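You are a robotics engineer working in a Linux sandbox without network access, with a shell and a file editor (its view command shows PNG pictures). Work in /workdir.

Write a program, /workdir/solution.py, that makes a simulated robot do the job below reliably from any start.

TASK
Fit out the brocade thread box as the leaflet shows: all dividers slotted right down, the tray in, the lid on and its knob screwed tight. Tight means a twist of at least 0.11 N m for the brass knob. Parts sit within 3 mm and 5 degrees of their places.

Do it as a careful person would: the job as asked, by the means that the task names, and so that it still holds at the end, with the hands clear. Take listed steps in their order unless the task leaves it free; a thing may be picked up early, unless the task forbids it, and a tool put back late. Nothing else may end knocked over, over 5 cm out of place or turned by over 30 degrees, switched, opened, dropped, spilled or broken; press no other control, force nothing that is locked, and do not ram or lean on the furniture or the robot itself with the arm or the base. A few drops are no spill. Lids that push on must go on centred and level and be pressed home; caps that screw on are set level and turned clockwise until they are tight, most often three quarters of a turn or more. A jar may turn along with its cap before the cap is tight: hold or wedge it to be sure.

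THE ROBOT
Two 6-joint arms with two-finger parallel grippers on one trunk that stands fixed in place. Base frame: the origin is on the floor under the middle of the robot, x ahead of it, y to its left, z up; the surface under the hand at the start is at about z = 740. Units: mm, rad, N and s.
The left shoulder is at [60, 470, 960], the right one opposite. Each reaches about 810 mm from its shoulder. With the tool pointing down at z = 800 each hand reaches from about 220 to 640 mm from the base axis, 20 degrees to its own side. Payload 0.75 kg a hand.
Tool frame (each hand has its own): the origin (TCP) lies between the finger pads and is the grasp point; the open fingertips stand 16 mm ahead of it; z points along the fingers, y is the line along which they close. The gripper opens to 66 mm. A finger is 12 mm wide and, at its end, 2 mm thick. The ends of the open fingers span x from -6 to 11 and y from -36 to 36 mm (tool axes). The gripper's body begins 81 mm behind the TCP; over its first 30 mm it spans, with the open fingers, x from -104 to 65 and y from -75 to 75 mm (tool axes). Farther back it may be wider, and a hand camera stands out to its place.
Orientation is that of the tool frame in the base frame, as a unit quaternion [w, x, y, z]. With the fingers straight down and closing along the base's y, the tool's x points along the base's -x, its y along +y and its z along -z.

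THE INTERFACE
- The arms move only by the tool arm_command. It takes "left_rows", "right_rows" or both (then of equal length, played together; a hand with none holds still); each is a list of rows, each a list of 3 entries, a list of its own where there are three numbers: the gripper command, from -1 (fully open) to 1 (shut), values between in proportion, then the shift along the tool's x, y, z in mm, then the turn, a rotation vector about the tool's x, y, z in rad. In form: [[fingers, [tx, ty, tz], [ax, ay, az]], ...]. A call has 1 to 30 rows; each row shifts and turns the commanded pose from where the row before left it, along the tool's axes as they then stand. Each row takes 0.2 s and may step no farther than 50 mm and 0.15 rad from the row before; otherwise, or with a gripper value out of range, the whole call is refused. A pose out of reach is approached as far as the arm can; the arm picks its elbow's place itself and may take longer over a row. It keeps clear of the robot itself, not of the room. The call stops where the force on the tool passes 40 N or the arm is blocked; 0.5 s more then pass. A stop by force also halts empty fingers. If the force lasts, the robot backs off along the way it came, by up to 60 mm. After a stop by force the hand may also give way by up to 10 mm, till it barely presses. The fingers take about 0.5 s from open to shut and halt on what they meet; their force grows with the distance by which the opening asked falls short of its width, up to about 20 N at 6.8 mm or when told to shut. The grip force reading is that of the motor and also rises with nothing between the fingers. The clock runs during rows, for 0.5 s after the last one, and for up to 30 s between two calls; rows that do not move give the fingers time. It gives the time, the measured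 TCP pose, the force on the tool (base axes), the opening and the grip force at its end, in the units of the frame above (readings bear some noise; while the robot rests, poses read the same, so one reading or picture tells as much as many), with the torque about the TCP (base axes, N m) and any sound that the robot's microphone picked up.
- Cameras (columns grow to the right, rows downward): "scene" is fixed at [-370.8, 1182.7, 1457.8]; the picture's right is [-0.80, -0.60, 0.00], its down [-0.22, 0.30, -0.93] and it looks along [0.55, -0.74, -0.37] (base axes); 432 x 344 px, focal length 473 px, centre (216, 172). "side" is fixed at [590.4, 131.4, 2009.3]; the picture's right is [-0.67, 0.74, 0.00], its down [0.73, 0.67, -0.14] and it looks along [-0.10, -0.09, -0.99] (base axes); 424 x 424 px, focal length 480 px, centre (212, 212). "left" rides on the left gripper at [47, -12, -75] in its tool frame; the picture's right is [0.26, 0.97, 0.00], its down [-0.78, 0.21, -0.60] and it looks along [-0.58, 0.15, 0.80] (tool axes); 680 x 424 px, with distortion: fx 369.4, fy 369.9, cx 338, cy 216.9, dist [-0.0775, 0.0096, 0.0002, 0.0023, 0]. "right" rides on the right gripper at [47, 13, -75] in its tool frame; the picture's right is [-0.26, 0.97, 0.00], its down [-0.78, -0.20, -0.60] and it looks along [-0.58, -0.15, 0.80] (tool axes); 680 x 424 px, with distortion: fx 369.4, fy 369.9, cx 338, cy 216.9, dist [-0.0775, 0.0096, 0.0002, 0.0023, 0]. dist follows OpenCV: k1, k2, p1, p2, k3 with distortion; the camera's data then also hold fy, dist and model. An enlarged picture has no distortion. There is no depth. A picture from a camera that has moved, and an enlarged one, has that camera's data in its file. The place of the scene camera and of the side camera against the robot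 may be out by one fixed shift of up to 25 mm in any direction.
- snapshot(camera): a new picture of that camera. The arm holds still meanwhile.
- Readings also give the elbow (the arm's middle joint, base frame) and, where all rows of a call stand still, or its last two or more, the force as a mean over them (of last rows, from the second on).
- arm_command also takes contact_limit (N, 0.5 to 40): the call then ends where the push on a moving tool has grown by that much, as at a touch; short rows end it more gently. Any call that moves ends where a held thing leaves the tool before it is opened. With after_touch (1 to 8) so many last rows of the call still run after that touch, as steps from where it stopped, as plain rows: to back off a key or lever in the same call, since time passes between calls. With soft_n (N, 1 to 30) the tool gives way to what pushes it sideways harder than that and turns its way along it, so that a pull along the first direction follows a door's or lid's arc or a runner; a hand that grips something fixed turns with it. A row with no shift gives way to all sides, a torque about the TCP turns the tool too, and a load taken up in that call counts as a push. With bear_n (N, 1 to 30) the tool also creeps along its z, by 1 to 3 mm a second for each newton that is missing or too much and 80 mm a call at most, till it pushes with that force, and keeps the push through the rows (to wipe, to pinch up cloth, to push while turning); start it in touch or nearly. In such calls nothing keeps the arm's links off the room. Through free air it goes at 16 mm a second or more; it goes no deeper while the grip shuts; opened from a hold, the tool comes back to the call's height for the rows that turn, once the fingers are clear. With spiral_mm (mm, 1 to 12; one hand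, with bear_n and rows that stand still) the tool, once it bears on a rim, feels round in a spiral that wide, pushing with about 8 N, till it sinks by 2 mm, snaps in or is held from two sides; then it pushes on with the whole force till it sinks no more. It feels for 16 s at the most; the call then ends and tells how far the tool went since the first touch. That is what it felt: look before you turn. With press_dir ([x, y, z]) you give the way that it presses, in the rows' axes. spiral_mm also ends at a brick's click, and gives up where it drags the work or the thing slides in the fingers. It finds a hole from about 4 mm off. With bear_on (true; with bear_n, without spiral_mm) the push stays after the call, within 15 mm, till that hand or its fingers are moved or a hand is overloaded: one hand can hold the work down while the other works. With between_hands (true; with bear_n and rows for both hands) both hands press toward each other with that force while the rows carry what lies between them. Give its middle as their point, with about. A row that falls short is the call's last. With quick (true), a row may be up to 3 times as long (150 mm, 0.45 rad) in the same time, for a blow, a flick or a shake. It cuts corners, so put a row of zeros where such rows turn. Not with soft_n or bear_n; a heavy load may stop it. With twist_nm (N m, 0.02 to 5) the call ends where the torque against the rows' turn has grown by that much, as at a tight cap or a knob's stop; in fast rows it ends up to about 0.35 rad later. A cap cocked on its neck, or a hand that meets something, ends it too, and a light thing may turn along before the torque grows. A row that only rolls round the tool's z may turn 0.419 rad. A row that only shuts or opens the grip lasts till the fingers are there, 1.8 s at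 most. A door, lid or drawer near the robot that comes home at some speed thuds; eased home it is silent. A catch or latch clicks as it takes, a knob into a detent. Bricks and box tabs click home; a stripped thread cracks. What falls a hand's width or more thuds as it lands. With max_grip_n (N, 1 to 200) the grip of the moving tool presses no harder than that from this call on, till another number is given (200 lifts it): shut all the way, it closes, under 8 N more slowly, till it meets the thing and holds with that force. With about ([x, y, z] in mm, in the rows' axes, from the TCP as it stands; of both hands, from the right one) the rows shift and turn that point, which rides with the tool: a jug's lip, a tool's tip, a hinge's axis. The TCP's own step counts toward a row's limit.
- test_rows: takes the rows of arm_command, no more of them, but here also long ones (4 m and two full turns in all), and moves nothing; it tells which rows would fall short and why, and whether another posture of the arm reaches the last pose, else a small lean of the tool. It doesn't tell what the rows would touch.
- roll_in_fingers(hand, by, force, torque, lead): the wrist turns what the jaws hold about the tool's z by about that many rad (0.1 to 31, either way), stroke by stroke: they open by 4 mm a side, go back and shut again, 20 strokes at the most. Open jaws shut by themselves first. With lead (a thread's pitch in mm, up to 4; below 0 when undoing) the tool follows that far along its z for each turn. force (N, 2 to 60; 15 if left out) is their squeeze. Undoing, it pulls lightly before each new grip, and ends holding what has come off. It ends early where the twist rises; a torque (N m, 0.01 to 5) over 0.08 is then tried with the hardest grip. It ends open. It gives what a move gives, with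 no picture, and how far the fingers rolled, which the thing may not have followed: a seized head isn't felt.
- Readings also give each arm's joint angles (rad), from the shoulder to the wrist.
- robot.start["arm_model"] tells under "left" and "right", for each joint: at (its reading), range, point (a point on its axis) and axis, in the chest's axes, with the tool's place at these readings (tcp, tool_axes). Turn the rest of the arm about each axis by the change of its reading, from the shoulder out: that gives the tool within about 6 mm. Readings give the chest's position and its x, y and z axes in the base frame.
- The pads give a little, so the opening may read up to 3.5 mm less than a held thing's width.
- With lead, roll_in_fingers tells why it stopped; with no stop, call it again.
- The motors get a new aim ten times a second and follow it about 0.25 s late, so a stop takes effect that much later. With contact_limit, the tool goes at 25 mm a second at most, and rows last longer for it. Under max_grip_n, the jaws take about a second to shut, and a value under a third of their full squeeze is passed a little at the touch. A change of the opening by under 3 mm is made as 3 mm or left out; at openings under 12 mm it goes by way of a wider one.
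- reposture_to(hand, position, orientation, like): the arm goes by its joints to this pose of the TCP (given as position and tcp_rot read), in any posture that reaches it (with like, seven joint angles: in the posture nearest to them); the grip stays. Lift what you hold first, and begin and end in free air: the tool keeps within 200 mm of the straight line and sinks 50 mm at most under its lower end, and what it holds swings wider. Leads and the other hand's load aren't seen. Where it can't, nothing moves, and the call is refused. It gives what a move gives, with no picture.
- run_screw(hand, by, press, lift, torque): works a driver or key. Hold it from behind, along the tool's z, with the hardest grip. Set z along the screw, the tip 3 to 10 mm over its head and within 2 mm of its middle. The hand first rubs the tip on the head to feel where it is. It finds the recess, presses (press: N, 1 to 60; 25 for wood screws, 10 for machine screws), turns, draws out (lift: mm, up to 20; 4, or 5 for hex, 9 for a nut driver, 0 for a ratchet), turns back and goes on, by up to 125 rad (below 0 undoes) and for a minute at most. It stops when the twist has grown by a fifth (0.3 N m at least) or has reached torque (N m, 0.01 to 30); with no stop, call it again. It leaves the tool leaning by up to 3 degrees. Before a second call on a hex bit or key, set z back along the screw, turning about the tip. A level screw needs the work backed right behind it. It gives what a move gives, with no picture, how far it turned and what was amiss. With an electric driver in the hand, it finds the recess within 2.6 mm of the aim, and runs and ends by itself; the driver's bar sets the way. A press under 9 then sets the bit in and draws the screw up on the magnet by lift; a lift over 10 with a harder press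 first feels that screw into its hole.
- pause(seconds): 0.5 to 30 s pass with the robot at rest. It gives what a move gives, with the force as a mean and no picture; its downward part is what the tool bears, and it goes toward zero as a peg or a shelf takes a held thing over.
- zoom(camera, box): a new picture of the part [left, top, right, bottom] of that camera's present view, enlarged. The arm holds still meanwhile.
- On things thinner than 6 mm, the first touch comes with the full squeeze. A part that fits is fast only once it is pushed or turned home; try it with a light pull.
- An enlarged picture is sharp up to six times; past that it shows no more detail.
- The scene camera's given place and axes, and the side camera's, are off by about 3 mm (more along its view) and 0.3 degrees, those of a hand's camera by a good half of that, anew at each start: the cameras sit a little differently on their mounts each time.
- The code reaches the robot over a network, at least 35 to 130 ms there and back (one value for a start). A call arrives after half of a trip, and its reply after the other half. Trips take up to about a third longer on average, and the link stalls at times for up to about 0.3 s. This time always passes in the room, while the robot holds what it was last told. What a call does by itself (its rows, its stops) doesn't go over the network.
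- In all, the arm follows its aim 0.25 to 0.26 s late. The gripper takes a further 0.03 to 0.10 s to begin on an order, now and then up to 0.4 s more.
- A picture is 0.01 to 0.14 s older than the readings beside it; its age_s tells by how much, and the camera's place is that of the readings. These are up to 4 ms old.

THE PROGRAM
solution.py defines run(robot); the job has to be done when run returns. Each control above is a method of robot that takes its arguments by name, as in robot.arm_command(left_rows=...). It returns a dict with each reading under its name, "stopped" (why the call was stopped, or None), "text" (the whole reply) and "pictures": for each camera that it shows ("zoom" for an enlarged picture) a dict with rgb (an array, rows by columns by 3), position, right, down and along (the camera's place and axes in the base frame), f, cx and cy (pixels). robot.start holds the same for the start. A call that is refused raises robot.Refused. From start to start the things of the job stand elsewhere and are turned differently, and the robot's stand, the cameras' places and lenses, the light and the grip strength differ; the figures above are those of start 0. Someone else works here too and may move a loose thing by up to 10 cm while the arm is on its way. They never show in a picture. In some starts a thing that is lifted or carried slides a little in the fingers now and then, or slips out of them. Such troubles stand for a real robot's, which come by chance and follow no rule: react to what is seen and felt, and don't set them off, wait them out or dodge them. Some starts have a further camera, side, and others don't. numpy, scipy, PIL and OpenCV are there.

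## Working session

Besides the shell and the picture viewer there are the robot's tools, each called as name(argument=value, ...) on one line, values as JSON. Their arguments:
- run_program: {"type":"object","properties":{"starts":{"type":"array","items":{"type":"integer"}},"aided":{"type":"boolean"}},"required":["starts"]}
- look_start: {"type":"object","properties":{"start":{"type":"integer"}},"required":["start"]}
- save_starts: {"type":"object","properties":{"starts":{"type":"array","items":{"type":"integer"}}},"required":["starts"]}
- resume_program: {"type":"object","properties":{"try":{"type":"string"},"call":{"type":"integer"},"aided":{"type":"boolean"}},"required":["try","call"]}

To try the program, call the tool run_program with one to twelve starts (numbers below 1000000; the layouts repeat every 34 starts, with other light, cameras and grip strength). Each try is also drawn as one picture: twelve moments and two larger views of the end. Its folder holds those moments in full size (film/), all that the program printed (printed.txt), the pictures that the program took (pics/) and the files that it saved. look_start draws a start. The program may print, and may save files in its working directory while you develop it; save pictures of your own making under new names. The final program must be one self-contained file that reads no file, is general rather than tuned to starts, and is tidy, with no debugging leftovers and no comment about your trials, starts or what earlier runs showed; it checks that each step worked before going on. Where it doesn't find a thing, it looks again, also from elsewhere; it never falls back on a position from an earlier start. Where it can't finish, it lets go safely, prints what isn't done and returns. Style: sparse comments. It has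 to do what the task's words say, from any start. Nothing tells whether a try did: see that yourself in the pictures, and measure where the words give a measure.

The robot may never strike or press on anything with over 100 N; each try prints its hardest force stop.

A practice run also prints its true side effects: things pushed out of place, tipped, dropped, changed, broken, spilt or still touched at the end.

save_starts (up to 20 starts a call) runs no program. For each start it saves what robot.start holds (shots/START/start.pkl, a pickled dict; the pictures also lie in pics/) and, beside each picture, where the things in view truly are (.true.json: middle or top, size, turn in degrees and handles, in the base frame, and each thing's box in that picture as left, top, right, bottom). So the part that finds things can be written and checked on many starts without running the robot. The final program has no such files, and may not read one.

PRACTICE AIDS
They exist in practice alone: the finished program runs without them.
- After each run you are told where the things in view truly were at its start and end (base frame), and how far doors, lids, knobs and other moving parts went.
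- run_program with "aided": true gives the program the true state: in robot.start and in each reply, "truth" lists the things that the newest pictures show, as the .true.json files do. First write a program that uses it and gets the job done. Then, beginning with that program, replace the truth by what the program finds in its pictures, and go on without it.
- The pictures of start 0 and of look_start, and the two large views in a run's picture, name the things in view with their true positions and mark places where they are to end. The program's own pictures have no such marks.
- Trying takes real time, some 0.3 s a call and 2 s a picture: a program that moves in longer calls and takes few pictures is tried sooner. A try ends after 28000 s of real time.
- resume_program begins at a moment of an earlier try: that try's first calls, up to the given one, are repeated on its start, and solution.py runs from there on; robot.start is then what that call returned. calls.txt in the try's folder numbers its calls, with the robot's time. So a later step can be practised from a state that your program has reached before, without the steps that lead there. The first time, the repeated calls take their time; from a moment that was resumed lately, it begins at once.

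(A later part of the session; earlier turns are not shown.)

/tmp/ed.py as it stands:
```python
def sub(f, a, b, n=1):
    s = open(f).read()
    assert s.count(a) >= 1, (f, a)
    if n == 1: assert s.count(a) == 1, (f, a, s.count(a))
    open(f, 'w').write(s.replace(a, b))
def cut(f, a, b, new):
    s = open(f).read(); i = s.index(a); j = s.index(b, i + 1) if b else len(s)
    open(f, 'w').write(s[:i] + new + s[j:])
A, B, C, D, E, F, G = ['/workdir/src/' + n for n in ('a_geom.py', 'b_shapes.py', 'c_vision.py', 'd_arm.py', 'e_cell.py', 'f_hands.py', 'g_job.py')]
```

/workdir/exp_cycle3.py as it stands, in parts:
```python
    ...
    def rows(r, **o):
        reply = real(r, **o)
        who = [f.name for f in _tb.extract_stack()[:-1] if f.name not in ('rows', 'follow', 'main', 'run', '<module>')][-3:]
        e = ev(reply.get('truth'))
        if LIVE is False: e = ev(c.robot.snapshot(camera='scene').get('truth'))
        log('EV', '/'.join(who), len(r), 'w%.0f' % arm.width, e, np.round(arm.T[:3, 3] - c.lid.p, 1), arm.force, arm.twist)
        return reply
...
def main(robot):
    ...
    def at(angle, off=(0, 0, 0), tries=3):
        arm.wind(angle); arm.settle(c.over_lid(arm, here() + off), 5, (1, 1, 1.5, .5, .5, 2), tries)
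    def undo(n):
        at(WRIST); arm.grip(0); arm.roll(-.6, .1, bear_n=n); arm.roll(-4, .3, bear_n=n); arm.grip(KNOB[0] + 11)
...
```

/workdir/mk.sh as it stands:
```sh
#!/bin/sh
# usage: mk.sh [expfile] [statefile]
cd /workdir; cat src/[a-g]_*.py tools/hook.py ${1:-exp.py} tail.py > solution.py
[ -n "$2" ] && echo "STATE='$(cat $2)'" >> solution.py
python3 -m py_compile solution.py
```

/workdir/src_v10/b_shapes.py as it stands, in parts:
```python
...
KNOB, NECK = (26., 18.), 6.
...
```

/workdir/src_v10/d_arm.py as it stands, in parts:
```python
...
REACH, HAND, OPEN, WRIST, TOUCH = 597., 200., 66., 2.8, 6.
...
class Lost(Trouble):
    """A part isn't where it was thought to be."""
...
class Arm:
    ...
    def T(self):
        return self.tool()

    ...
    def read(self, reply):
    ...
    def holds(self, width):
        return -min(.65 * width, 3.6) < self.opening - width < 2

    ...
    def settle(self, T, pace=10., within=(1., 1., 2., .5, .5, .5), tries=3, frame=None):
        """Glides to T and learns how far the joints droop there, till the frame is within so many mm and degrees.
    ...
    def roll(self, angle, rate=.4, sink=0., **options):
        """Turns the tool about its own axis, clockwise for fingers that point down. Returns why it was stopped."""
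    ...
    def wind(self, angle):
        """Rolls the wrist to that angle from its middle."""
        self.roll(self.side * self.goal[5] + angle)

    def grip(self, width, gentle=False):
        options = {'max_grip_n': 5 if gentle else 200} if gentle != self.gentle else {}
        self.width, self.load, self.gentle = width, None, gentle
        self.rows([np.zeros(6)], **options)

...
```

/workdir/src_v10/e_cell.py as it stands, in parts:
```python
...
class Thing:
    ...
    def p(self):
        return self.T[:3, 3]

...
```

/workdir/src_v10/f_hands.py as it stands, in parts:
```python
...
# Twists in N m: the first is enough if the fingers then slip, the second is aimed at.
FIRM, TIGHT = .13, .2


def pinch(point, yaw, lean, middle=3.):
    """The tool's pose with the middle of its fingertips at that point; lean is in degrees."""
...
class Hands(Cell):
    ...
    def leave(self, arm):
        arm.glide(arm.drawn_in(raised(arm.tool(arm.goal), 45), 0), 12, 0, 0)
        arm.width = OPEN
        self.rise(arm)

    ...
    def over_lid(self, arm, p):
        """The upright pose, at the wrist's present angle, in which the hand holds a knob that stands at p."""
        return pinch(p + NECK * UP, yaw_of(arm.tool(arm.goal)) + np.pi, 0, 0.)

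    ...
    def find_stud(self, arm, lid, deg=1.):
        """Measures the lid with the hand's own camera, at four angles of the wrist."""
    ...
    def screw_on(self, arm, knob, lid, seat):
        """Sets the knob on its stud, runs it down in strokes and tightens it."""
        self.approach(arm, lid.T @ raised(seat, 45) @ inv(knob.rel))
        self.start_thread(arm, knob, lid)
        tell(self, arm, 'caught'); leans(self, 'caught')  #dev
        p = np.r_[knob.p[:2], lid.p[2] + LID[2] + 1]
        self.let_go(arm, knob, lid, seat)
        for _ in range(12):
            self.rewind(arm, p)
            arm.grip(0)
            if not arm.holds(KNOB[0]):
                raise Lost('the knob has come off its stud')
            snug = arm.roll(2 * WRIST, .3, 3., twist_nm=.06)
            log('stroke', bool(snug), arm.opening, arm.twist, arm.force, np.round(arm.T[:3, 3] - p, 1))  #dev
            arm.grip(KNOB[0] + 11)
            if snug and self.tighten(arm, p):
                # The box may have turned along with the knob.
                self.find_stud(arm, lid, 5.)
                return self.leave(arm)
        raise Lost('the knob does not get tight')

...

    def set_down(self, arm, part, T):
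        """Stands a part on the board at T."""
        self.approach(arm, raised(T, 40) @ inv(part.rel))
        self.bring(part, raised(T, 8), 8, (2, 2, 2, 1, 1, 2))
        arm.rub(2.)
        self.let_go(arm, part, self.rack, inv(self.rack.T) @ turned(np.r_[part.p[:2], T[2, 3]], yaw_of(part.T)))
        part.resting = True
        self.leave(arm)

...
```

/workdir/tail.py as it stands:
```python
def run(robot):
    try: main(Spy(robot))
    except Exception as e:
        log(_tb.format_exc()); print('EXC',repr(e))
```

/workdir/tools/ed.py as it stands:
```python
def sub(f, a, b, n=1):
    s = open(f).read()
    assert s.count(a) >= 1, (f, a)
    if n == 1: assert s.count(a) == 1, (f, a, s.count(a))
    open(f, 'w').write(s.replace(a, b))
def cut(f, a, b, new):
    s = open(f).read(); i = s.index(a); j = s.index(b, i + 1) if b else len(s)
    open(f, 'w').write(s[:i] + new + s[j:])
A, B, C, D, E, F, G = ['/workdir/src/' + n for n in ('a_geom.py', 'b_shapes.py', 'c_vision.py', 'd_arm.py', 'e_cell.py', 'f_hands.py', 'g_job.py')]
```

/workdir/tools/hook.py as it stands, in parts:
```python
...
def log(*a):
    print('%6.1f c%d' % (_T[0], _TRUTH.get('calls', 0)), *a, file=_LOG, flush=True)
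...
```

```bash
cd /workdir && grep -v settle runs/070_start174/log.txt | cut -c1-220 | head -60
```

```text
1360.9 c543 FIRST ([0, 0, 6], [-2, -1, -2], [], [375.0, 19.0, 785.0], -87.0, 0, 932.0, 1, 942.0, -143.0)
1373.6 c546 FIRST ([0, 0, 6], [-2, -1, -2], [], [376.0, 20.0, 785.0], -87.0, 0, 830.0, 1, 840.0, -143.0)
1375.9 c547 FIRST ([0, 0, 6], [-2, -1, -2], [], [376.0, 20.0, 785.0], -87.0, 0, 828.0, 0, 838.0, -143.0)
1376.9 c548 MODE bear 8.0 0.3
1379.3 c549 EV at/wind/roll 9 w37 ([0, 0, 6], [-2, -1, -2], [], [376.0, 20.0, 785.0], -87.0, 0, 828.0, 0, 838.0, -144.0) [ 2.2  0.9 29.8] [1.5 2.  0.6] -0.03
1388.5 c553 EV _run_code/undo/grip 1 w0 ([0, 0, 6], [-2, -1, -2], [], [376.0, 20.0, 785.0], -87.0, 0, 828.0, 0, 838.0, -144.0) [ 0.4  1.8 34.6] [3.  4.9 3.7] 0.04
1390.4 c554 EV _run_code/undo/roll 6 w0 ([0, 0, 6], [-2, -1, -2], [], [376.0, 20.0, 785.0], -87.0, 0, 828.0, 0, 838.0, -117.0) [ 0.6  2.2 33.9] [-3.6 -5.2  8.6] -0.08
1393.8 c555 EV _run_code/undo/roll 14 w0 ([0, 0, 6], [-2, -2, -3], [], [378.0, 22.0, 785.0], -86.0, 0, 828.0, 0, 839.0, 114.0) [ 3.6  2.6 33. ] [ 1.   2.  12.2] -0.06
1395.7 c556 EV _run_code/undo/grip 1 w37 ([0, 0, 6], [-2, -2, -3], [], [378.0, 22.0, 785.0], -86.0, 0, 828.0, 0, 839.0, 114.0) [ 3.3  2.5 33.1] [-2.7 -4.5 -0.8] -0.04
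1398.7 c557 EV at/wind/roll 12 w37 ([0, 0, 6], [-3, -2, -3], [], [378.0, 23.0, 785.0], -86.0, 0, 828.0, 0, 839.0, 113.0) [ 3.6  0.8 27.1] [-3.1 -5.   4.8] 0.07
1402.4 c559 EV _run_code/undo/grip 1 w0 ([0, 0, 6], [-3, -2, -3], [], [377.0, 23.0, 785.0], -86.0, 0, 828.0, 0, 839.0, 113.0) [ 2.7  4.1 27.1] [ 0.  -2.2  5. ] -0.01
1404.2 c560 EV _run_code/undo/roll 6 w0 ([0, 0, 6], [-3, -2, -3], [], [377.0, 24.0, 785.0], -86.0, 0, 828.0, 0, 839.0, 148.0) [ 2.6  4.4 26.9] [-2.8 -4.9  5.9] -0.06
1407.7 c561 EV _run_code/undo/roll 14 w0 ([0, 0, 6], [-2, -2, -3], [], [378.0, 24.0, 785.0], -86.0, 0, 827.0, 0, 839.0, 20.0) [ 3.   4.5 26.6] [ 2.7  1.7 13.3] -0.22
1409.6 c562 EV _run_code/undo/grip 1 w37 ([0, 0, 6], [-2, -2, -3], [], [378.0, 24.0, 785.0], -86.0, 0, 828.0, 0, 840.0, 20.0) [ 3.1  5.  27.9] [-4.1 -4.2 -0.5] 0.01
1410.8 c563 EV at/wind/roll 3 w37 ([0, 0, 6], [-2, -2, -2], [], [382.0, 29.0, 785.0], -85.0, 0, 827.0, 0, 839.0, 22.0) [ 2.3  4.6 26.6] [-0.3 -0.2 12.9] -0.24
1414.7 c565 EV _run_module_as_main/_run_code/grip 1 w0 ([0, 0, 6], [-2, -2, -2], [], [383.0, 32.0, 785.0], -85.0, 0, 828.0, 0, 839.0, 23.0) [ 5.8 11.2 27. ] [-2.5 -2.9  4.2] -0.01
1415.8 c566 EV _run_module_as_main/_run_code/rub 2 w0 ([0, 0, 6], [-2, -2, -2], [], [383.0, 32.0, 785.0], -85.0, 0, 827.0, 0, 839.0, 23.0) [ 5.7 11.1 26.6] [ 2.5  1.6 10.9] -0.01
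1416.8 c567 STOPPED arm_command stopped in row 2 (right hand): the torque grew by the amount asked; the commanded pose is now the measured one
1416.8 c567 EV _run_module_as_main/_run_code/roll 19 w0 ([0, 0, 6], [-2, -2, -2], [], [383.0, 32.0, 785.0], -85.0, 0, 828.0, 0, 840.0, 18.0) [ 5.2 11.5 27.8] [-1.3 -2.3 -1.7] 0.0
1417.8 c568 EV _run_module_as_main/_run_code/grip 1 w37 ([0, 0, 6], [-2, -2, -2], [], [383.0, 32.0, 785.0], -85.0, 0, 828.0, 0, 839.0, 18.0) [ 3.6 12.8 26.8] [4.3 6.6 3.9] -0.01
1418.7 c569 EV at/wind/roll 1 w37 ([0, 0, 6], [-2, -2, -2], [], [383.0, 32.0, 785.0], -85.0, 0, 828.0, 0, 840.0, 18.0) [ 4.2 12.7 27.9] [-2.9 -4.  -0.9] -0.01
1418.7 c569 Traceback (most recent call last):
  File "solution.py", line 2314, in run
    try: main(Spy(robot))
         ~~~~^^^^^^^^^^^^
  File "solution.py", line 2307, in main
    at(-WRIST)
    ~~^^^^^^^^
  File "solution.py", line 2292, in at
                     ~~~~~~~~~~^^^^^^^^^^^^^^^^^^^^^^^^^^^^^^^^^^^^^^^^^^^^^^^^^^^^^^^^^^^^^^^^^
    if self.glide(T, pace, 1.2) or self.force[2] > TOUCH:
       ~~~~~~~~~~^^^^^^^^^^^^^^
  File "solution.py", line 790, in glide
    path = self.line(T, pace)
  File "solution.py", line 785, in line
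    raise Trouble(f'a pose is beyond the reach of the {self.name} arm')
<run_path>.Trouble: a pose is beyond the reach of the right arm
```

```bash
cd /workdir && grep -l roll_in_fingers runs/*/solution.py exp*.py src_v*/* 2>/dev/null | head -20; grep -h "TEXT roll_in" runs/*/log.txt | cut -c1-260 | head -12; grep -h "TEXT" runs/065_start174/log.txt | cut -c1-200 | head; sed -n 1,3p runs/070_start174/calls.txt | cut -c1-200; tail -20 runs/070_start174/calls.txt | cut -c1-260
```

```text
runs/024_start28/solution.py
 952.5 c448 TEXT roll_in_fingers fingers rolled: 6.301 | strokes: 4
 980.6 c450 TEXT roll_in_fingers fingers rolled: 6.301 | strokes: 4
1073.0 c452 TEXT roll_in_fingers fingers rolled: 10.629 | strokes: 6
1109.6 c454 TEXT roll_in_fingers stopped: the force on the tool changed by as much as was asked; the commanded pose is now the measured one | fingers rolled: 0.0 | strokes: 0
1 3.8 s arm_command
2 5.9 s arm_command
3 7.1 s pause
669 1382.2 s arm_command
670 1384.8 s arm_command
671 1387.5 s arm_command
672 1388.5 s arm_command
673 1390.4 s arm_command
674 1393.8 s arm_command
675 1395.7 s arm_command
676 1398.7 s arm_command
677 1401.4 s arm_command
678 1402.4 s arm_command
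679 1404.2 s arm_command
680 1407.7 s arm_command
681 1409.6 s arm_command
682 1410.8 s arm_command
683 1413.7 s arm_command
684 1414.7 s arm_command
685 1415.8 s arm_command
686 1416.8 s arm_command
687 1417.8 s arm_command
688 1418.7 s arm_command
```

```bash
cd /workdir && grep -v -E "  fit|settle" runs/024_start28/log.txt | cut -c1-240 | tail -40; grep -n -B6 -A10 "roll_in_fingers" runs/024_start28/solution.py | head -70
```

```text
   0.0 c443 start [430.6  29.1 862.6] yaw 119.7 tilt 174.0 [-2.5  2.2 -0.5] 25.1 None [([430.0, 33.0, 831.0], [818.0, 845.0], -88.0, 3), ([433.0, 32.0, 850.0], [841.0, 860.0], -90.0, 2)]
 905.1 c445 shifted [430.3  30.3 861.7] yaw 119.4 tilt 174.1 [ 2.3 -2.5  6.6] 25.1 None [([430.0, 33.0, 831.0], [818.0, 844.0], -88.0, 3), ([433.0, 33.0, 850.0], [840.0, 860.0], -91.0, 4)]
 907.8 c447 bear [430.5  30.1 861.6] yaw 119.4 tilt 173.9 [ 2.3 -1.3  5.6] 25.1 [0.08, 0.1, -0.01] [([430.0, 33.0, 831.0], [818.0, 844.0], -88.0, 3), ([433.0, 33.0, 850.0], [840.0, 860.0], -91.0, 4)]
 952.5 c448 TEXT roll_in_fingers fingers rolled: 6.301 | strokes: 4
 952.5 c449 roll [426.   30.  866.2] yaw 119.4 tilt 173.9 [ 0.4 -0.6 -0.5] 65.7 [0.04, -0.08, 0.02] [([429.0, 33.0, 831.0], [818.0, 844.0], -89.0, 3), ([430.0, 33.0, 847.0], [837.0, 856.0], -103.0, 3)]
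 980.6 c450 TEXT roll_in_fingers fingers rolled: 6.301 | strokes: 4
 980.6 c451 roll [425.9  30.8 863.4] yaw 119.2 tilt 173.7 [-0.4  0.3 -0.7] 38.8 [0.01, 0.04, 0.0] [([429.0, 34.0, 831.0], [818.0, 845.0], -91.0, 3), ([429.0, 34.0, 846.0], [836.0, 855.0], -103.0, 3)]
1073.0 c452 TEXT roll_in_fingers fingers rolled: 10.629 | strokes: 6
1073.0 c453 roll [414.9  23.8 849.2] yaw -28.9 tilt 173.4 [ 1.3 -2.8  0.8] 65.4 [-0.07, -0.05, -0.02] [([423.0, 37.0, 831.0], [818.0, 845.0], -92.0, 3), ([423.0, 37.0, 844.0], [834.0, 854.0], 18.0, 3)]
1109.6 c454 STOPPED roll_in_fingers the force on the tool changed by as much as was asked; the commanded pose is now the measured one
1109.6 c454 TEXT roll_in_fingers stopped: the force on the tool changed by as much as was asked; the commanded pose is now the measured one | fingers rolled: 0.0 | strokes: 0
1109.6 c455 roll [419.9  28.8 852.8] yaw 97.5 tilt 174.3 [ 0.4 -0.4  0.9] 65.4 [-0.09, -0.06, 0.01] [([419.0, 36.0, 831.0], [818.0, 845.0], -91.0, 3), ([420.0, 36.0, 844.0], [834.0, 854.0], 18.0, 3)]
1275-        R.look(knob.corners())
1276-        log(s, show(arm.T), arm.force, arm.opening, r and r['left_ft_torque'], [(t['centre'], t['foot_top_z'], t['yaw'], t['tilt']) for k, _, t in true_things() if k in ('knob', 'lid')])
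1277-    tell('start')
1278-    arm.settle(pose((-2.5,1,0))@arm.tool(arm.goal),5,(.6,.6,2,1,1,1),5); tell('shifted')
1279-    r=arm.rows([np.zeros(6)]*10,bear_n=4); tell('bear',r)
1280-    for i in range(4):
1281:        r=robot.roll_in_fingers(hand=arm.name,by=6.3 if i<2 else 20,lead=1.,torque=.15); arm.read(r); tell('roll',r)
1282-        print(r['text'])
1283-STATE='eJzFWXlcU8cWTiCsImIRFYtFQAVFEaQgCji3LgSJoKACLmwmgYQtkIRNG4yKCL6ALJfKotWCIlbccEFxmcimIGqqCFUsCGiRfXcD5N3koq2vgNTf66/zxx1m5syZ73xzzpyZwCclNU4jSIqeC6rHQ/UEJH8PPzoqIPnSPblYxWHS6CiFKCBto7NZqGCyf5BfQJiBG5XFphv4BflymR5stkcYKlByY9OpLH8Olx1E5aKJqEBGIokK5PxpuEgiSiHsQZcTt6J7UQdUj0KkyO5BGQoCGRo3LIAuniLlaYZGR+Gj0gKiBWpnZ2cziBXJh0Lgolujlxuurz+WVjijAphYNWd57xJCZ417/d6x/WB5kdkOVcXv4J0rk5ySBl4D1Ptw7C2lCoBi0wSyvkw/JpeDMuQZ48QwGOM/gqBIRaIMtejl7nFRc+JXsOSFQzWyLCnVUqQ4ALdkZ938VtANCA5pZldqfgJu2z1X8Z/II/8rX0D72X29wwCs4DzoKz5A/Ms4DiSAxfQfAYg0DiQO3xA7RFK58/CaL0CG7SfEIsbi8nAdkpqClc7vkbtlWClMxOvsAFzucije5ifi7ahgfF5aMN7vmoi3OUPto8G4vqvxOHCSRyh9LLD/t3TAKdNeP5yW8wg4+jTYtU9rAx9GRuo/rVX5zmKwFcZocZSaDz4CHu+nyaTmXwRlKSGZYvkpi4smiOWtenNbwFYEmFe1H2k23QfOa4PCgnouPFxwoMlssB3feHkOgxXkS6Ozh4EuvUcCfOpIvOJ2M1hYPPx1MolCwu3mNzXb32IMtkPuLI3tjeEA5FycfF86MQri6oIR9Z6vN4//3hzULpPa/RzDFeflNznndy7AtycYWTV71uNFaBSQq5ThyddyQX+ZYq4tpk9CP4hDhuf1I79DDk5ns1ns4TZIBbeSP8Vo3MTSg0dAwjiF6y8sbKFiuav5PTNnuEh6u4mJxVFYu5LUK/I5Atccid7T+dtp8CRnSt27Rjr02Ss3ban/BnAgo6HBwTYEGt3nbVdlTwFfJfSrht0sgJaW1VopGnGAVSwdoWCUDR0He6OzzJzBfZfThwrfIbDkflT+jQdf4zCJgcO5ENb46tPoZ0weNvZd5nMftJ1rAl1eB9JdtjYBcvJMitmMNkCZKaS1fZcNamx8ZdSf94An1nuWliiJIL6DXiwP3xGWxYgxNLFJLrc+2wTQa06hbUlNQNdsttXXna2g88fpGRpOJ8HOyMnzpvf0gLPxwHn6d0NKpT2YfiN6BQWjO/1p927V0Gr4SI7Qw9RpAbqdLVIB5lEgfG7a+Kyl25Gkds8kKUIL0N7hJdziWQ2MtF7xnLpyoddLNmmp8wrkQk1vzrPwS1DN9bW3Ev8nOG/mSfudVe1Q5Tmhiib/n7F5hQyNzWIFjGK7X1Co5nIVRyB85wR7TUNB8sxrOlrJ9iB7G+9w2IA7bGuODs9x9QRPi/W150ptHNIawqRxGdhxLpBjBdD9mf5eKBlZrC5211SBjCeLTR0uYMTRRvkYbSShxL1TiEOGPMNplfFjBflzRw23RHPFCo0AEZhV7HRareIlvOC2tOqMXx08dLc3hPGCjEw9pqO7oLUNWLdaXDriWwrm1jW8WrG/APTOMYymn9UTdjYf0pl0fSEI3giSOlXq4Y2mXfK65xvB5iu2kUH664RjIlaJw/Xg0mlun4fLDHy9K2udCMTdUU5dU/kSVpvtVNjMroOh1CtbFq4hI0f3b9vX3dEGcjI0EuYZloJHt7+aZL6zADzLOPyGcXqOMLxlhuu9blNo+L16ReykeuiXEaMXerYRqJDJEwomjQ1uEJbYGVICGTbTi4GhJUliiiEzslusmqju2GnVBZKUKwYXl70Ep39MrF504zm4lXc5RrbDFLglr1YTlPaBwRbyvtuGXZJFGNP+7eTK0PobWRUn7q9ZdYjQWDwLHqThtZK/UFLnxONZst4fr43thJ7iopeAt6XZuB6+Jd6mJiCS8VeBuJ4yc7wtjMMR631BQgVWMezD9K9bofydlB27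Djz5mDhH6i9Meaudb/sEzE7SXLaytAXsbjn77YzyfBBCDIsWy5O2RPqI5RfEFWprnzAG1/Kag3238mGDYqRUm3o8nGkv45X8vl0SoYwFY86jH5mUzDMdLUjgI3uTHCzlRdRYuRtQOLA4ZJ2sfTQPSjhsDkSWtaQkLSpjw2wbr+rC9+1gY6HPtgXfxOPjxkuQQYOElfAJD9zOXTLorBYPp+Rt9T2KIZZwHhWLjCVIGJYj507/35fG3XQ6BCdcUVruEOEL6gv4Me8tWHD/zBU3YinpAA1dDHxPZYG+o9+p5J46DDKtbG7KamwAG1c5T51zfCZAVCkqIcgMoKyYYqGProTl+tWaN9YXQbMBypNKt2x4LLnmrfONc6BqbeDSlXwO0LTMR1H3uSCwL9992dW1OL4Vw8crdqYaTm27dTf3dgvYXItMM/UphCevnz/DbB0Aa/fpdyprQiBF/bG8vroVUPWitOYlFuA7uWbk+Hf9JULFLr0FmHk1/WT6w01Y4228lCscAJ7X4uSvewkB8+7EBzmObWAt70y3Ba0Q1+c4Wjo8pvptQ+f1atjx/unF6QbNcJHOXoT4/g5weBRuXBLDRqbCrtaV4Q3Q28xVwebhM1DWdMLQJbwK3EMaNkVf8BDqrK5s1r1UDU8q3V4dwz4OkrLOJbsrtMAuddfiJ65juyQxXEa2mFu+fnN6vh9EScGXNGz3A6Eb5VH0Oh6cGqeX+0LEB/3I+YCsW3tAT8VDbaOiINxiGhlZy5cswKBjf/qKve0uw/Nzua8DDsHCzw7PV7g2v9EiRPppT7viThFceDvYtOcxlvVoDU9P0eog31m2RqHECnnWSdZqbmoD5nzWdu8TpbDEPdRWNrgA+kx+nWQnmIPsKSBr2ihvhuS68gmpsvXQIcdmZ1leI1BgX8wyrnUQjok/7mgIiQHXuJN2iOAWl0Yvwa8vYRxbxCN51cE3Tg4W/8kgI+a6oMSguQ1Az8YJdUdKYdFVzpn+bQXwqrSu3sFMXeRS/US/O6rOsMI2XnqBQj1U/qHZ9vnlRjDDrdtt/tOxIQyiD71iiQzUNosoIIZglZSA6DlMipbCd15FsgWTQ/Bz+ZsQ/NZPpI4yQ7Lg1KChzOAz9E6gMTnD3QRk8El6lRkBloqV56HHwg2Gc0/sBvOXazTXmc4F1mv7p3Iqt348rPHl1496p9jg79ub6yCCr5L8XSMmNgKfLGeunk4d/qKI4GDJssg9F7tTOL84P0d4tQTIFS9afVSzEEhMrAhCDun80Jr52y6gnnCO+eyXOvA43aFoXG0jlIyz48cUTJI7xUOMZEY5RjHj0d8jmPH079HLqP//MMtoGo1X9ejEbGtNEUDsC51TBl+Cq/QZnYA8xGu/HxI577Jh5Ks2QH+OkhxO3IYDZ+SfJjwvxF9qKcuRPPKS7hW18XDJm/PTOYR6cC6/Sefe9Q+8ju2Q+ujCJB+mPw0VSPuyQrAvmz7cE+aP81VuyyTj2ZnxFkOq4Cea+WThhyU+lftc6RgiT35s0AUyXIb4NUCRj0QjUcwIbyUigSCQobJZHA7qrYw1RqNfVS7weKE7A6r1recLsdvAtSm0jh84PGjKtw/fwSQLJ2zpzXqFPaC33AyznO/CgG9unl+otsYQEi5vl0tfdg88W6W5brNoPri7r0prA5cHSye0XC7B5AkP52cmRSiPzQZvNQwlZdyfDfAeL/6Mhv6zO/CnVf7RHcDRf0K/t/rn0Iu5P8MzMpx/YRO8jGSAXox73/wLmwDqCQi72n76TVQA442mxb/GuIzpdufZpmyCc8Ie0AKUqICAWGvLgBRITus6LSdNhZrreWrzDnqCtwPrXbrE3M8yEjU5j/9i7gUkXxbmUZ/FXyZjWtONrff8kolRaiIVrjxZnJ7zAMNnmIc2KUfAB9xubtQJKhhQCbH/HZPbS6dtnJcXCM+ecn3clmaCqCdM0ui6RoU159TOWQgDQZf7RDOxHKEyycNc7Z/2HV5val8ELwB2GETfq8fYb8pUW/1NkTcoX3Q0Zn8kGVkyjt/XJmZ/MT+agMldepFauStzJiBcVv05oKoGvnOcwFFq1YYrqPcP0Iq9wcOosuIeMXqu/jvlG40j+OL/y3dWqSQH3YnTh87oEVnMR2BNbEutVYMX0G6hnS5MISNvrS/PfY+hWXv8ym/dKvrQRUa07Sh9AyDIF63SVBWB0jM9/CnUDXBARfrNr9g8gu7P1r1i9KEGabOalL6ce5OxoG/wbHkl5uq+bWuPc6YHbOD86mBbjXkOXcotfRCCt/lPX2oWe4CqDlHHL5hclP3Z2pTMMKhiXdRXaWsivJW6TO7FTSpMUnI8oJYdBjS3cC6KxOjNpS/axH255whIXPHP5p/1nQ96Rl/nj/X+npzVl+OX9mXS/m34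Dl8On+Tjz9r6efyaeZRjh/Y3wyKvN6jmwxro62SR5p6fBx8gl/TsvukFg5JSA0+udn657VLzR/wipl6x8BntWoVxyf2UebnARzLvZ1As0dMOLU3XEaiRpmPDL5D2YPuhFMKn/G9lhX7+4JzuvMngesROqJHxq8MpzG2TdnKXnt1NhaF9C2f/2L8NKcqu3/49FtTFx4gGGTE74XEj/R6PSB60fKxlGmRvieTHVjiGp/FgUFqozkQpKghN6IsrwPRYWvIORy/eOzb8dpEoXXLnwf/rhN12PFHvIPGeSEz68MuV925xQEv6iZJ+3ERJ7x87OOR4f/QqiHuDbPOIFDIXNfgvvtaaGw=='
```

```bash
cd /workdir && python3 - <<'E'
s = open('exp_cycle3.py').read()
head = s[:s.index('    def undo(n)')]
open('exp_cycle3.py', 'w').write(head + '''    def soft(n):
        arm.width, arm.load, arm.gentle = 0, None, True
        arm.rows([np.zeros(6)], max_grip_n=n)
    def undo(hard):
        at(WRIST); soft(7.5)
        if hard: arm.grip(0); arm.roll(-.6, .1, 4.)
        arm.roll(-4, .3, 0 if hard else 4.); arm.grip(KNOB[0] + 11)
    for n in (7.5, 5., 7.5, 5.):
        log('MODE grip', n)
        undo(True); undo(False)
        for k in range(4):
            at(-WRIST); soft(n)
            arm.roll(.3, .3, 3.)
            snug = arm.roll(2 * WRIST - .3, .3, 2., twist_nm=.06)
            arm.grip(KNOB[0] + 11)
            if snug: break
        at(-WRIST)
        soft(n); arm.grip(0); tw = []
        for k in range(12):
            arm.roll(.05, sink=.3 if tw else 6.); tw.append(arm.twist)
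            if sum(t > .2 for t in tw) > 1: break
        log('tighten [', tw)
        arm.roll(-.001, sink=-5.)
        arm.grip(KNOB[0] + 11)
''')
E
./mk.sh exp_cycle3.py runs/065_start174/state0536.b64 && echo ok
```

```text
ok
```

resume_program(try="065_start174", call=655, aided=true)

```text
start 174: the program ran to its end; ended at 1499 s after 71 calls; force stops 0; side effects: none; picture: runs/071_start174/film.png
truly, at the start (base frame, mm): low divider middle [365.0, 250.0, 757.0], turned -90.0 degrees; cross divider middle [405.0, 250.0, 766.0], turned -90.0 degrees; low divider middle [445.0, 250.0, 757.0], turned -90.0 degrees; cross divider middle [485.0, 250.0, 766.0], turned -90.0 degrees; long divider middle [525.0, 250.0, 766.0], turned -90.0 degrees; low divider middle [565.0, 250.0, 757.0], turned -90.0 degrees; cross divider middle [605.0, 250.0, 766.0], turned -90.0 degrees; long divider middle [645.0, 250.0, 766.0], turned -90.0 degrees; lift-out tray middle [415.0, -270.0, 759.0], turned -87.0 degrees; brocade lid middle [595.0, -270.0, 768.0], turned -92.0 degrees; brass knob middle [335.0, -95.0, 755.0], turned -24.0 degrees; brocade thread box middle [525.0, -10.0, 785.0], turned -90.0 degrees; cartonnage board middle [505.0, -10.0, 749.0], turned -90.0 degrees
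truly, at the end (base frame, mm): brocade lid middle [359.0, 79.0, 828.0], turned -85.0 degrees; brass knob middle [359.0, 79.0, 838.0], turned -141.0 degrees; brocade thread box middle [358.0, 78.0, 785.0], turned -85.0 degrees; cartonnage board middle [505.0, -30.0, 749.0], turned -89.0 degrees
EXC Trouble('a pose is beyond the reach of the right arm')
```

```bash
cd /workdir && grep -v "   settle" runs/071_start174/log.txt | sed -e 's/_run_module_as_main\///; s/_run_code\///; s/\.0\([],)]\)/\1/g' | cut -c1-175 | head -64
```

```text
1360.9 c543 FIRST ([0, 0, 6], [-2, -1, -2], [], [375, 19, 785], -87, 0, 931, 1, 941, -143)
1381.5 c549 FIRST ([0, 0, 6], [-2, -1, -2], [], [376, 19, 785], -87, 0, 831, 0, 841, -143)
1383.8 c550 FIRST ([0, 0, 6], [-2, -1, -2], [], [376, 20, 785], -87, 0, 828, 0, 838, -143)
1385.6 c551 MODE grip 7.5
1388.3 c552 EV at/wind/roll 9 w37 ([0, 0, 6], [-2, -1, -2], [], [376, 20, 785], -87, 0, 828, 0, 838, -143) [ 1.9 -0.6 26.9] [ 0.4 -0.1  5. ] 0.06
1391.1 c553 EV at/settle/glide 11 w37 ([0, 0, 6], [-2, -1, -2], [], [376, 20, 785], -87, 0, 828, 0, 838, -143) [ 0.4  0.9 35.3] [-4.  -4.9 -1.3] -0.01
1393.8 c554 EV at/settle/glide 10 w37 ([0, 0, 6], [-2, -1, -2], [], [376, 20, 785], -87, 0, 828, 0, 838, -143) [ 1.1  1.1 34.5] [-3.1 -4.6 -0.2] -0.02
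1395.4 c555 EV undo/soft 1 w0 ([0, 0, 6], [-2, -1, -2], [], [376, 20, 785], -87, 0, 828, 0, 838, -143) [ 1.3  1.2 34.7] [-3.  -5.9  0.1] -0.01
1396.7 c556 EV undo/grip 1 w0 ([0, 0, 6], [-2, -1, -2], [], [376, 20, 785], -87, 0, 828, 0, 838, -143) [ 1.3  1.2 34.7] [-3.7 -4.2  0.7] 0.01
1398.6 c557 EV undo/roll 6 w0 ([0, 0, 6], [-3, -2, -3], [], [376, 20, 785], -86, 0, 828, 0, 838, -116) [ 1.1  1.6 34.7] [-3.1 -4.7  4.6] 0.01
1402.0 c558 EV undo/roll 14 w0 ([0, 0, 6], [-3, -2, -3], [], [377, 21, 785], -86, 0, 828, 0, 839, 114) [ 2.2  1.4 35. ] [-2.3 -3.6  5.4] -0.03
1403.5 c559 EV undo/grip 1 w37 ([0, 0, 6], [-3, -2, -3], [], [377, 21, 785], -86, 0, 828, 0, 839, 114) [ 2.2  1.2 35.5] [-2.7 -5.8 -0.4] -0.02
1406.6 c560 EV at/wind/roll 12 w37 ([0, 0, 6], [-3, -2, -3], [], [377, 21, 785], -86, 0, 828, 0, 839, 114) [ 2.5  1.4 33.6] [-3.4 -4.9 -0.2] -0.01
1409.2 c561 EV at/settle/glide 10 w37 ([0, 0, 6], [-3, -2, -3], [], [377, 21, 785], -86, 0, 828, 0, 839, 114) [ 3.4  1.8 34.4] [-3.7 -4.8  0. ] 0.03
1410.9 c562 EV undo/soft 1 w0 ([0, 0, 6], [-3, -2, -3], [], [377, 21, 785], -86, 0, 828, 0, 839, 114) [ 2.8  2.3 33.9] [ 0.8  0.9 -0.5] -0.03
1414.3 c563 EV undo/roll 14 w0 ([0, 0, 6], [-3, -2, -3], [], [377, 21, 785], -86, 0, 829, 0, 841, -12) [ 2.6  1.7 30. ] [-1.5 -2.8  0. ] -0.06
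1415.3 c564 EV undo/grip 1 w37 ([0, 0, 6], [-3, -2, -3], [], [377, 21, 785], -86, 0, 828, 0, 840, -12) [ 3.3  1.9 30.2] [0.8 2.9 0.7] 0.03
1416.8 c565 EV at/wind/roll 4 w37 ([0, 0, 6], [-3, -2, -3], [], [377, 21, 785], -86, 0, 828, 0, 839, -12) [ 2.3  1.5 26.8] [2.4 5.3 6.2] -0.07
1419.5 c566 EV at/settle/glide 10 w37 ([0, 0, 6], [-3, -2, -3], [], [377, 21, 785], -86, 0, 828, 0, 840, -12) [ 2.   2.  30.5] [2.5 3.8 0.4] 0.02
1422.2 c567 EV at/settle/glide 10 w37 ([0, 0, 6], [-3, -2, -3], [], [377, 21, 785], -86, 0, 828, 0, 840, -12) [ 1.7  2.5 32.1] [3.1 4.5 0.3] 0.03
1424.8 c568 EV at/settle/glide 10 w37 ([0, 0, 6], [-3, -2, -3], [], [377, 21, 785], -86, 0, 828, 0, 840, -12) [ 3.9  1.5 32.4] [ 3.8  3.8 -0.6] 0.0
1426.7 c569 EV soft 1 w0 ([0, 0, 6], [-2, -2, -3], [], [377, 21, 785], -86, 0, 828, 0, 840, -12) [ 2.5  1.3 27.6] [ 2.5  5.5 -0.5] 0.02
1427.8 c570 EV roll 2 w0 ([0, 0, 6], [-2, -2, -3], [], [377, 21, 785], -86, 0, 828, 0, 840, -25) [ 2.6  1.2 27.5] [4.2 5.6 3.1] 0.06
1432.4 c571 EV roll 18 w0 ([0, 0, 6], [-3, -2, -3], [], [377, 21, 785], -86, 0, 830, 1, 841, 33) [ 2.5  2.1 29.7] [0.6 2.2 0.1] 0.04
1433.4 c572 EV grip 1 w37 ([0, 0, 6], [-3, -2, -3], [], [377, 21, 785], -86, 0, 828, 0, 839, 33) [ 3.6  3.4 33. ] [-3.7 -4.9  0. ] 0.02
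1437.3 c573 EV at/wind/roll 15 w37 ([0, 0, 6], [-3, -2, -3], [], [377, 21, 785], -86, 0, 828, 0, 839, 33) [ 2.8  2.3 29.6] [-2.3 -4.1 -1.1] -0.01
1440.0 c574 EV at/settle/glide 10 w37 ([0, 0, 6], [-3, -2, -3], [], [377, 21, 785], -86, 0, 828, 0, 839, 33) [ 3.5  2.7 36.4] [-1.5 -3.2  0.5] 0.05
1442.6 c575 EV at/settle/glide 10 w37 ([0, 0, 6], [-3, -2, -3], [], [377, 21, 785], -86, 0, 828, 0, 839, 33) [ 2.1  1.7 32.8] [-3.4 -4.4 -0.6] 0.02
1444.2 c576 EV soft 1 w0 ([0, 0, 6], [-3, -2, -3], [], [377, 21, 785], -86, 0, 828, 0, 839, 33) [ 2.2  1.3 30.6] [3.3 4.5 0.7] -0.02
1445.3 c577 EV roll 2 w0 ([0, 0, 6], [-3, -2, -3], [], [377, 21, 785], -86, 0, 828, 0, 839, 16) [ 2.4  1.4 30.3] [1.9 2.8 3.1] 0.06
1450.3 c578 EV roll 18 w0 ([0, 0, 6], [-2, -2, -2], [], [377, 22, 785], -87, 0, 828, 0, 838, -139) [ 2.3  3.  28.1] [2.3 3.7 5.2] 0.03
1452.2 c579 EV grip 1 w37 ([0, 0, 6], [-2, -2, -2], [], [377, 22, 785], -87, 0, 828, 0, 838, -139) [ 2.3  3.1 27.8] [-3.  -5.1 -0.4] -0.02
1455.7 c580 EV at/wind/roll 14 w37 ([0, 0, 6], [-2, -1, -2], [], [378, 22, 785], -87, 0, 828, 0, 838, -138) [ 3.1  3.1 30.5] [0.9 2.6 0.5] -0.01
1458.4 c581 EV at/settle/glide 10 w37 ([0, 0, 6], [-2, -1, -2], [], [378, 22, 785], -87, 0, 828, 0, 838, -138) [ 2.7  3.6 32.3] [1.3 1.7 0.4] 0.02
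1461.0 c582 EV at/settle/glide 10 w37 ([0, 0, 6], [-2, -1, -2], [], [378, 22, 785], -87, 0, 828, 0, 838, -138) [ 4.1  3.7 32.2] [-1.  -1.  -0.4] -0.01
1462.7 c583 EV soft 1 w0 ([0, 0, 6], [-2, -1, -2], [], [378, 22, 785], -87, 0, 828, 0, 838, -138) [ 4.1  3.5 32.3] [-1.3 -0.8 -0.8] 0.0
1463.7 c584 EV roll 2 w0 ([0, 0, 6], [-2, -1, -2], [], [378, 22, 785], -87, 0, 828, 0, 838, -139) [ 4.1  3.5 29.5] [-0.8 -1.3 -0.3] 0.11
1467.2 c585 STOPPED arm_command stopped in row 9 (right hand): the held thing left the tool; the commanded pose is now the measured one
1467.2 c585 EV roll 18 w0 ([0, 2, 6], [-2, -2, -3], [], [386, 38, 785], -89, 0, 828, 0, 838, -145) [ 2.   2.7 28.8] [-3.6 -5.5  1.1] -0.03
1468.7 c586 EV grip 1 w37 ([0, 0, 6], [-2, -2, -3], [], [386, 39, 785], -89, 0, 828, 0, 838, -145) [ 3.2  1.9 29.2] [-3.  -4.  -0.3] 0.03
1470.7 c587 EV at/wind/roll 7 w37 ([0, 0, 6], [-2, -2, -3], [], [353, 35, 785], -88, 0, 828, 0, 838, -144) [11.5 -2.4 28.7] [-1.  -4.3 -0.8] -0.04
1474.4 c588 EV at/settle/glide 15 w37 ([0, 0, 6], [-2, -2, -3], [], [333, 44, 785], -83, 0, 828, 0, 838, -139) [-14.4  16.1  36.6] [2.8 2.3 1. ] -0.02
1477.0 c589 EV at/settle/glide 10 w37 ([0, 0, 6], [-2, -2, -3], [], [332, 44, 785], -83, 0, 828, 0, 838, -139) [-15.7  13.5  36.5] [-2.2 -6.1 -0.7] -0.08
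1479.7 c590 EV at/settle/glide 10 w37 ([0, 0, 6], [-2, -2, -3], [], [332, 44, 785], -83, 0, 828, 0, 838, -139) [-16.   14.4  36.5] [ 1.  -2.3  0.6] -0.08
1482.3 c591 EV soft 1 w0 ([0, 0, 6], [-2, -2, -3], [], [332, 43, 785], -83, 0, 828, 0, 838, -139) [-23.6  18.2  34.7] [-0.2 -0.9 -0.1] 0.01
1483.1 c592 EV grip 1 w0 ([0, 0, 6], [-2, -2, -3], [], [332, 43, 785], -83, 0, 828, 0, 838, -139) [-23.7  18.2  34.6] [-0.4 -1.9  0.5] 0.0
1484.0 c593 EV roll 1 w0 ([0, 0, 6], [-2, -2, -3], [], [332, 43, 785], -83, 0, 828, 0, 838, -139) [-21.8  17.6  31.2] [4.6 5.3 5.6] 0.0
1484.8 c594 EV roll 1 w0 ([0, 0, 6], [-2, -2, -3], [], [332, 43, 785], -83, 0, 828, 0, 838, -139) [-20.2  16.5  28.3] [5.  6.1 5.2] 0.03
1485.7 c595 EV roll 1 w0 ([0, 0, 6], [-2, -2, -3], [], [332, 43, 785], -83, 0, 828, 0, 838, -139) [-20.4  16.6  28.3] [ 1.6 -0.1  1.6] 0.03
1486.7 c596 EV roll 1 w0 ([0, 0, 6], [-2, -2, -3], [], [332, 43, 785], -83, 0, 828, 0, 838, -139) [-21.8  16.8  30.1] [1.7 1.1 2.7] 0.02
1487.5 c597 EV roll 1 w0 ([0, 0, 6], [-2, -2, -3], [], [332, 43, 785], -83, 0, 828, 0, 838, -139) [-21.7  16.7  29.6] [3.1 1.6 4.4] 0.0
1488.4 c598 EV roll 1 w0 ([0, 0, 6], [-2, -2, -3], [], [332, 43, 785], -83, 0, 828, 0, 838, -139) [-21.5  16.9  29.1] [3.1 2.6 3.1] 0.04
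1489.2 c599 EV roll 1 w0 ([0, 0, 6], [-2, -2, -3], [], [332, 43, 785], -83, 0, 828, 0, 838, -139) [-21.7  17.   29. ] [-1.1 -3.6  0.4] 0.01
1490.2 c600 EV roll 1 w0 ([0, 0, 6], [-2, -2, -3], [], [332, 43, 785], -83, 0, 828, 0, 838, -139) [-21.9  17.3  28.9] [2.4 0.9 3.3] 0.01
1491.0 c601 EV roll 1 w0 ([0, 0, 6], [-2, -2, -3], [], [332, 43, 785], -83, 0, 828, 0, 838, -139) [-21.2  17.1  26.7] [4.5 5.1 6.2] 0.04
1491.8 c602 EV roll 1 w0 ([0, 0, 6], [-2, -2, -3], [], [332, 43, 785], -83, 0, 828, 0, 838, -139) [-21.4  17.2  26.8] [2.2 0.5 0. ] 0.05
1492.8 c603 EV roll 1 w0 ([0, 0, 6], [-2, -2, -3], [], [332, 43, 785], -83, 0, 828, 0, 838, -139) [-22.3  17.2  26.8] [2.5 3.  7.4] 0.06
1493.6 c604 EV roll 1 w0 ([0, 0, 6], [-2, -2, -3], [], [332, 43, 785], -83, 0, 828, 0, 838, -139) [-22.7  17.1  28. ] [-0.9 -3.7  1.6] 0.02
1493.6 c604 tighten [ [0, 0.03, 0.03, 0.02, 0, 0.04, 0.01, 0.01, 0.04, 0.05, 0.06, 0.02]
1494.5 c605 EV roll 1 w0 ([0, 0, 6], [-2, -2, -3], [], [332, 43, 785], -83, 0, 828, 0, 838, -139) [-23.1  17.   28.5] [-2.2 -4.1 -1.4] 0.02
1495.9 c606 EV grip 1 w37 ([0, 0, 6], [-2, -2, -3], [], [332, 43, 785], -83, 0, 828, 0, 838, -139) [-23.2  16.9  28.8] [-2.9 -5.  -0.9] 0.04
1495.9 c606 MODE grip 5.0
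1499.2 c607 EV at/wind/roll 13 w37 ([0, 0, 6], [-2, -2, -2], [], [358, 78, 785], -85, 0, 828, 0, 838, -141) [-25.6  18.7  32.4] [-1.6 -2.3  1.5] 0.01
1499.2 c607 Traceback (most recent call last):
```

```bash
cd /workdir && python3 - <<'E'
import sys; sys.path.insert(0, 'tools')
from ed import *
cut(F, '''        for _ in range(12):
            self.rewind(arm, p)''', '''    def set_down(''', '''        for _ in range(16):
            self.rewind(arm, p)
            self.clasp(arm)
            snug = arm.roll(2 * WRIST, .2, 1., twist_nm=.06)
            log('stroke', bool(snug), arm.opening, arm.twist, arm.force, np.round(arm.T[:3, 3] - p, 1))  #dev
            self.unclasp(arm, 1. if snug else BEAR + 1)
            if snug and self.tighten(arm, p):
                # The box may have turned along with the knob.
                self.find_stud(arm, lid, 5.)
                return self.leave(arm)
        raise Lost('the knob does not get tight')

    def rewind(self, arm, p):
        """Turns the open hand back about the knob at p."""
        arm.wind(-WRIST)
        arm.settle(self.over_lid(arm, p), 5, (1, 1, 1.5, .5, .5, 2), 5)

    def clasp(self, arm):
        """Grips the knob and bears down on it; softly at first, since a jolt tips the low dividers."""
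        arm.grip(0, gentle=True)
        arm.grip(0)
        if not arm.holds(KNOB[0]):
            raise Lost('the knob has come off its stud')
        arm.roll(0., sink=BEAR)

    def unclasp(self, arm, ease):
        arm.roll(0., sink=-ease)
        arm.grip(KNOB[0] + 11)

    def tighten(self, arm, p):
        """Turns a snug knob in small steps; true if the twist has risen far enough over that of the empty hand."""
        self.rewind(arm, p)
        idle = []
        for _ in range(3):
            arm.roll(.1)
            idle.append(arm.twist)
        self.clasp(arm)
        twists, tight = [], False
        while len(twists) < 24 and not tight:
            arm.roll(.05, sink=.2)
            twists.append(arm.twist - max(np.median(idle), .02))
            tight = sum(t > TIGHT for t in twists) > 1 or sum(t > FIRM for t in twists) > 5
        log('tighten', idle, np.round(twists, 2))  #dev
        self.unclasp(arm, BEAR + .2 * len(twists))
        return tight

''')
sub(F, '''FIRM, TIGHT = .13, .2
''', '''FIRM, TIGHT = .13, .2
# How far the hand aims below a knob that it turns, so that it keeps the lid down.
BEAR = 6.
''')
s = open('exp_cycle3.py').read()
head = s[:s.index('    def soft(n)')]
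open('exp_cycle3.py', 'w').write(head + '''    def undo(hard):
        arm.wind(WRIST); arm.settle(c.over_lid(arm, p), 5, (1, 1, 1.5, .5, .5, 2), 5); c.clasp(arm)
        if hard: arm.roll(-.6, .1)
        arm.roll(-4, .2); c.unclasp(arm, BEAR)
    for n in range(5):
        log('MODE', n)
        undo(True); undo(False)
        for _ in range(4):
            c.rewind(arm, p)
            c.clasp(arm)
            snug = arm.roll(2 * WRIST, .2, 1., twist_nm=.06)
            c.unclasp(arm, 1. if snug else BEAR + 1)
            if snug and c.tighten(arm, p): break
''')
E
./mk.sh exp_cycle3.py runs/065_start174/state0536.b64 && echo ok
```

```text
ok
```

resume_program(try="065_start174", call=655, aided=true)

```text
start 174: the program ran to its end; ended at 1935 s after 303 calls; force stops 0; side effects: none; picture: runs/072_start174/film.png
truly, at the start (base frame, mm): low divider middle [365.0, 250.0, 757.0], turned -90.0 degrees; cross divider middle [405.0, 250.0, 766.0], turned -90.0 degrees; low divider middle [445.0, 250.0, 757.0], turned -90.0 degrees; cross divider middle [485.0, 250.0, 766.0], turned -90.0 degrees; long divider middle [525.0, 250.0, 766.0], turned -90.0 degrees; low divider middle [565.0, 250.0, 757.0], turned -90.0 degrees; cross divider middle [605.0, 250.0, 766.0], turned -90.0 degrees; long divider middle [645.0, 250.0, 766.0], turned -90.0 degrees; lift-out tray middle [415.0, -270.0, 759.0], turned -87.0 degrees; brocade lid middle [595.0, -270.0, 768.0], turned -92.0 degrees; brass knob middle [335.0, -95.0, 755.0], turned -24.0 degrees; brocade thread box middle [525.0, -10.0, 785.0], turned -90.0 degrees; cartonnage board middle [505.0, -10.0, 749.0], turned -90.0 degrees
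truly, at the end (base frame, mm): brocade lid middle [377.0, 21.0, 828.0], turned -89.0 degrees; brass knob middle [377.0, 21.0, 838.0], turned -153.0 degrees; brocade thread box middle [378.0, 21.0, 785.0], turned -89.0 degrees; cartonnage board middle [495.0, -35.0, 749.0], turned -87.0 degrees
```

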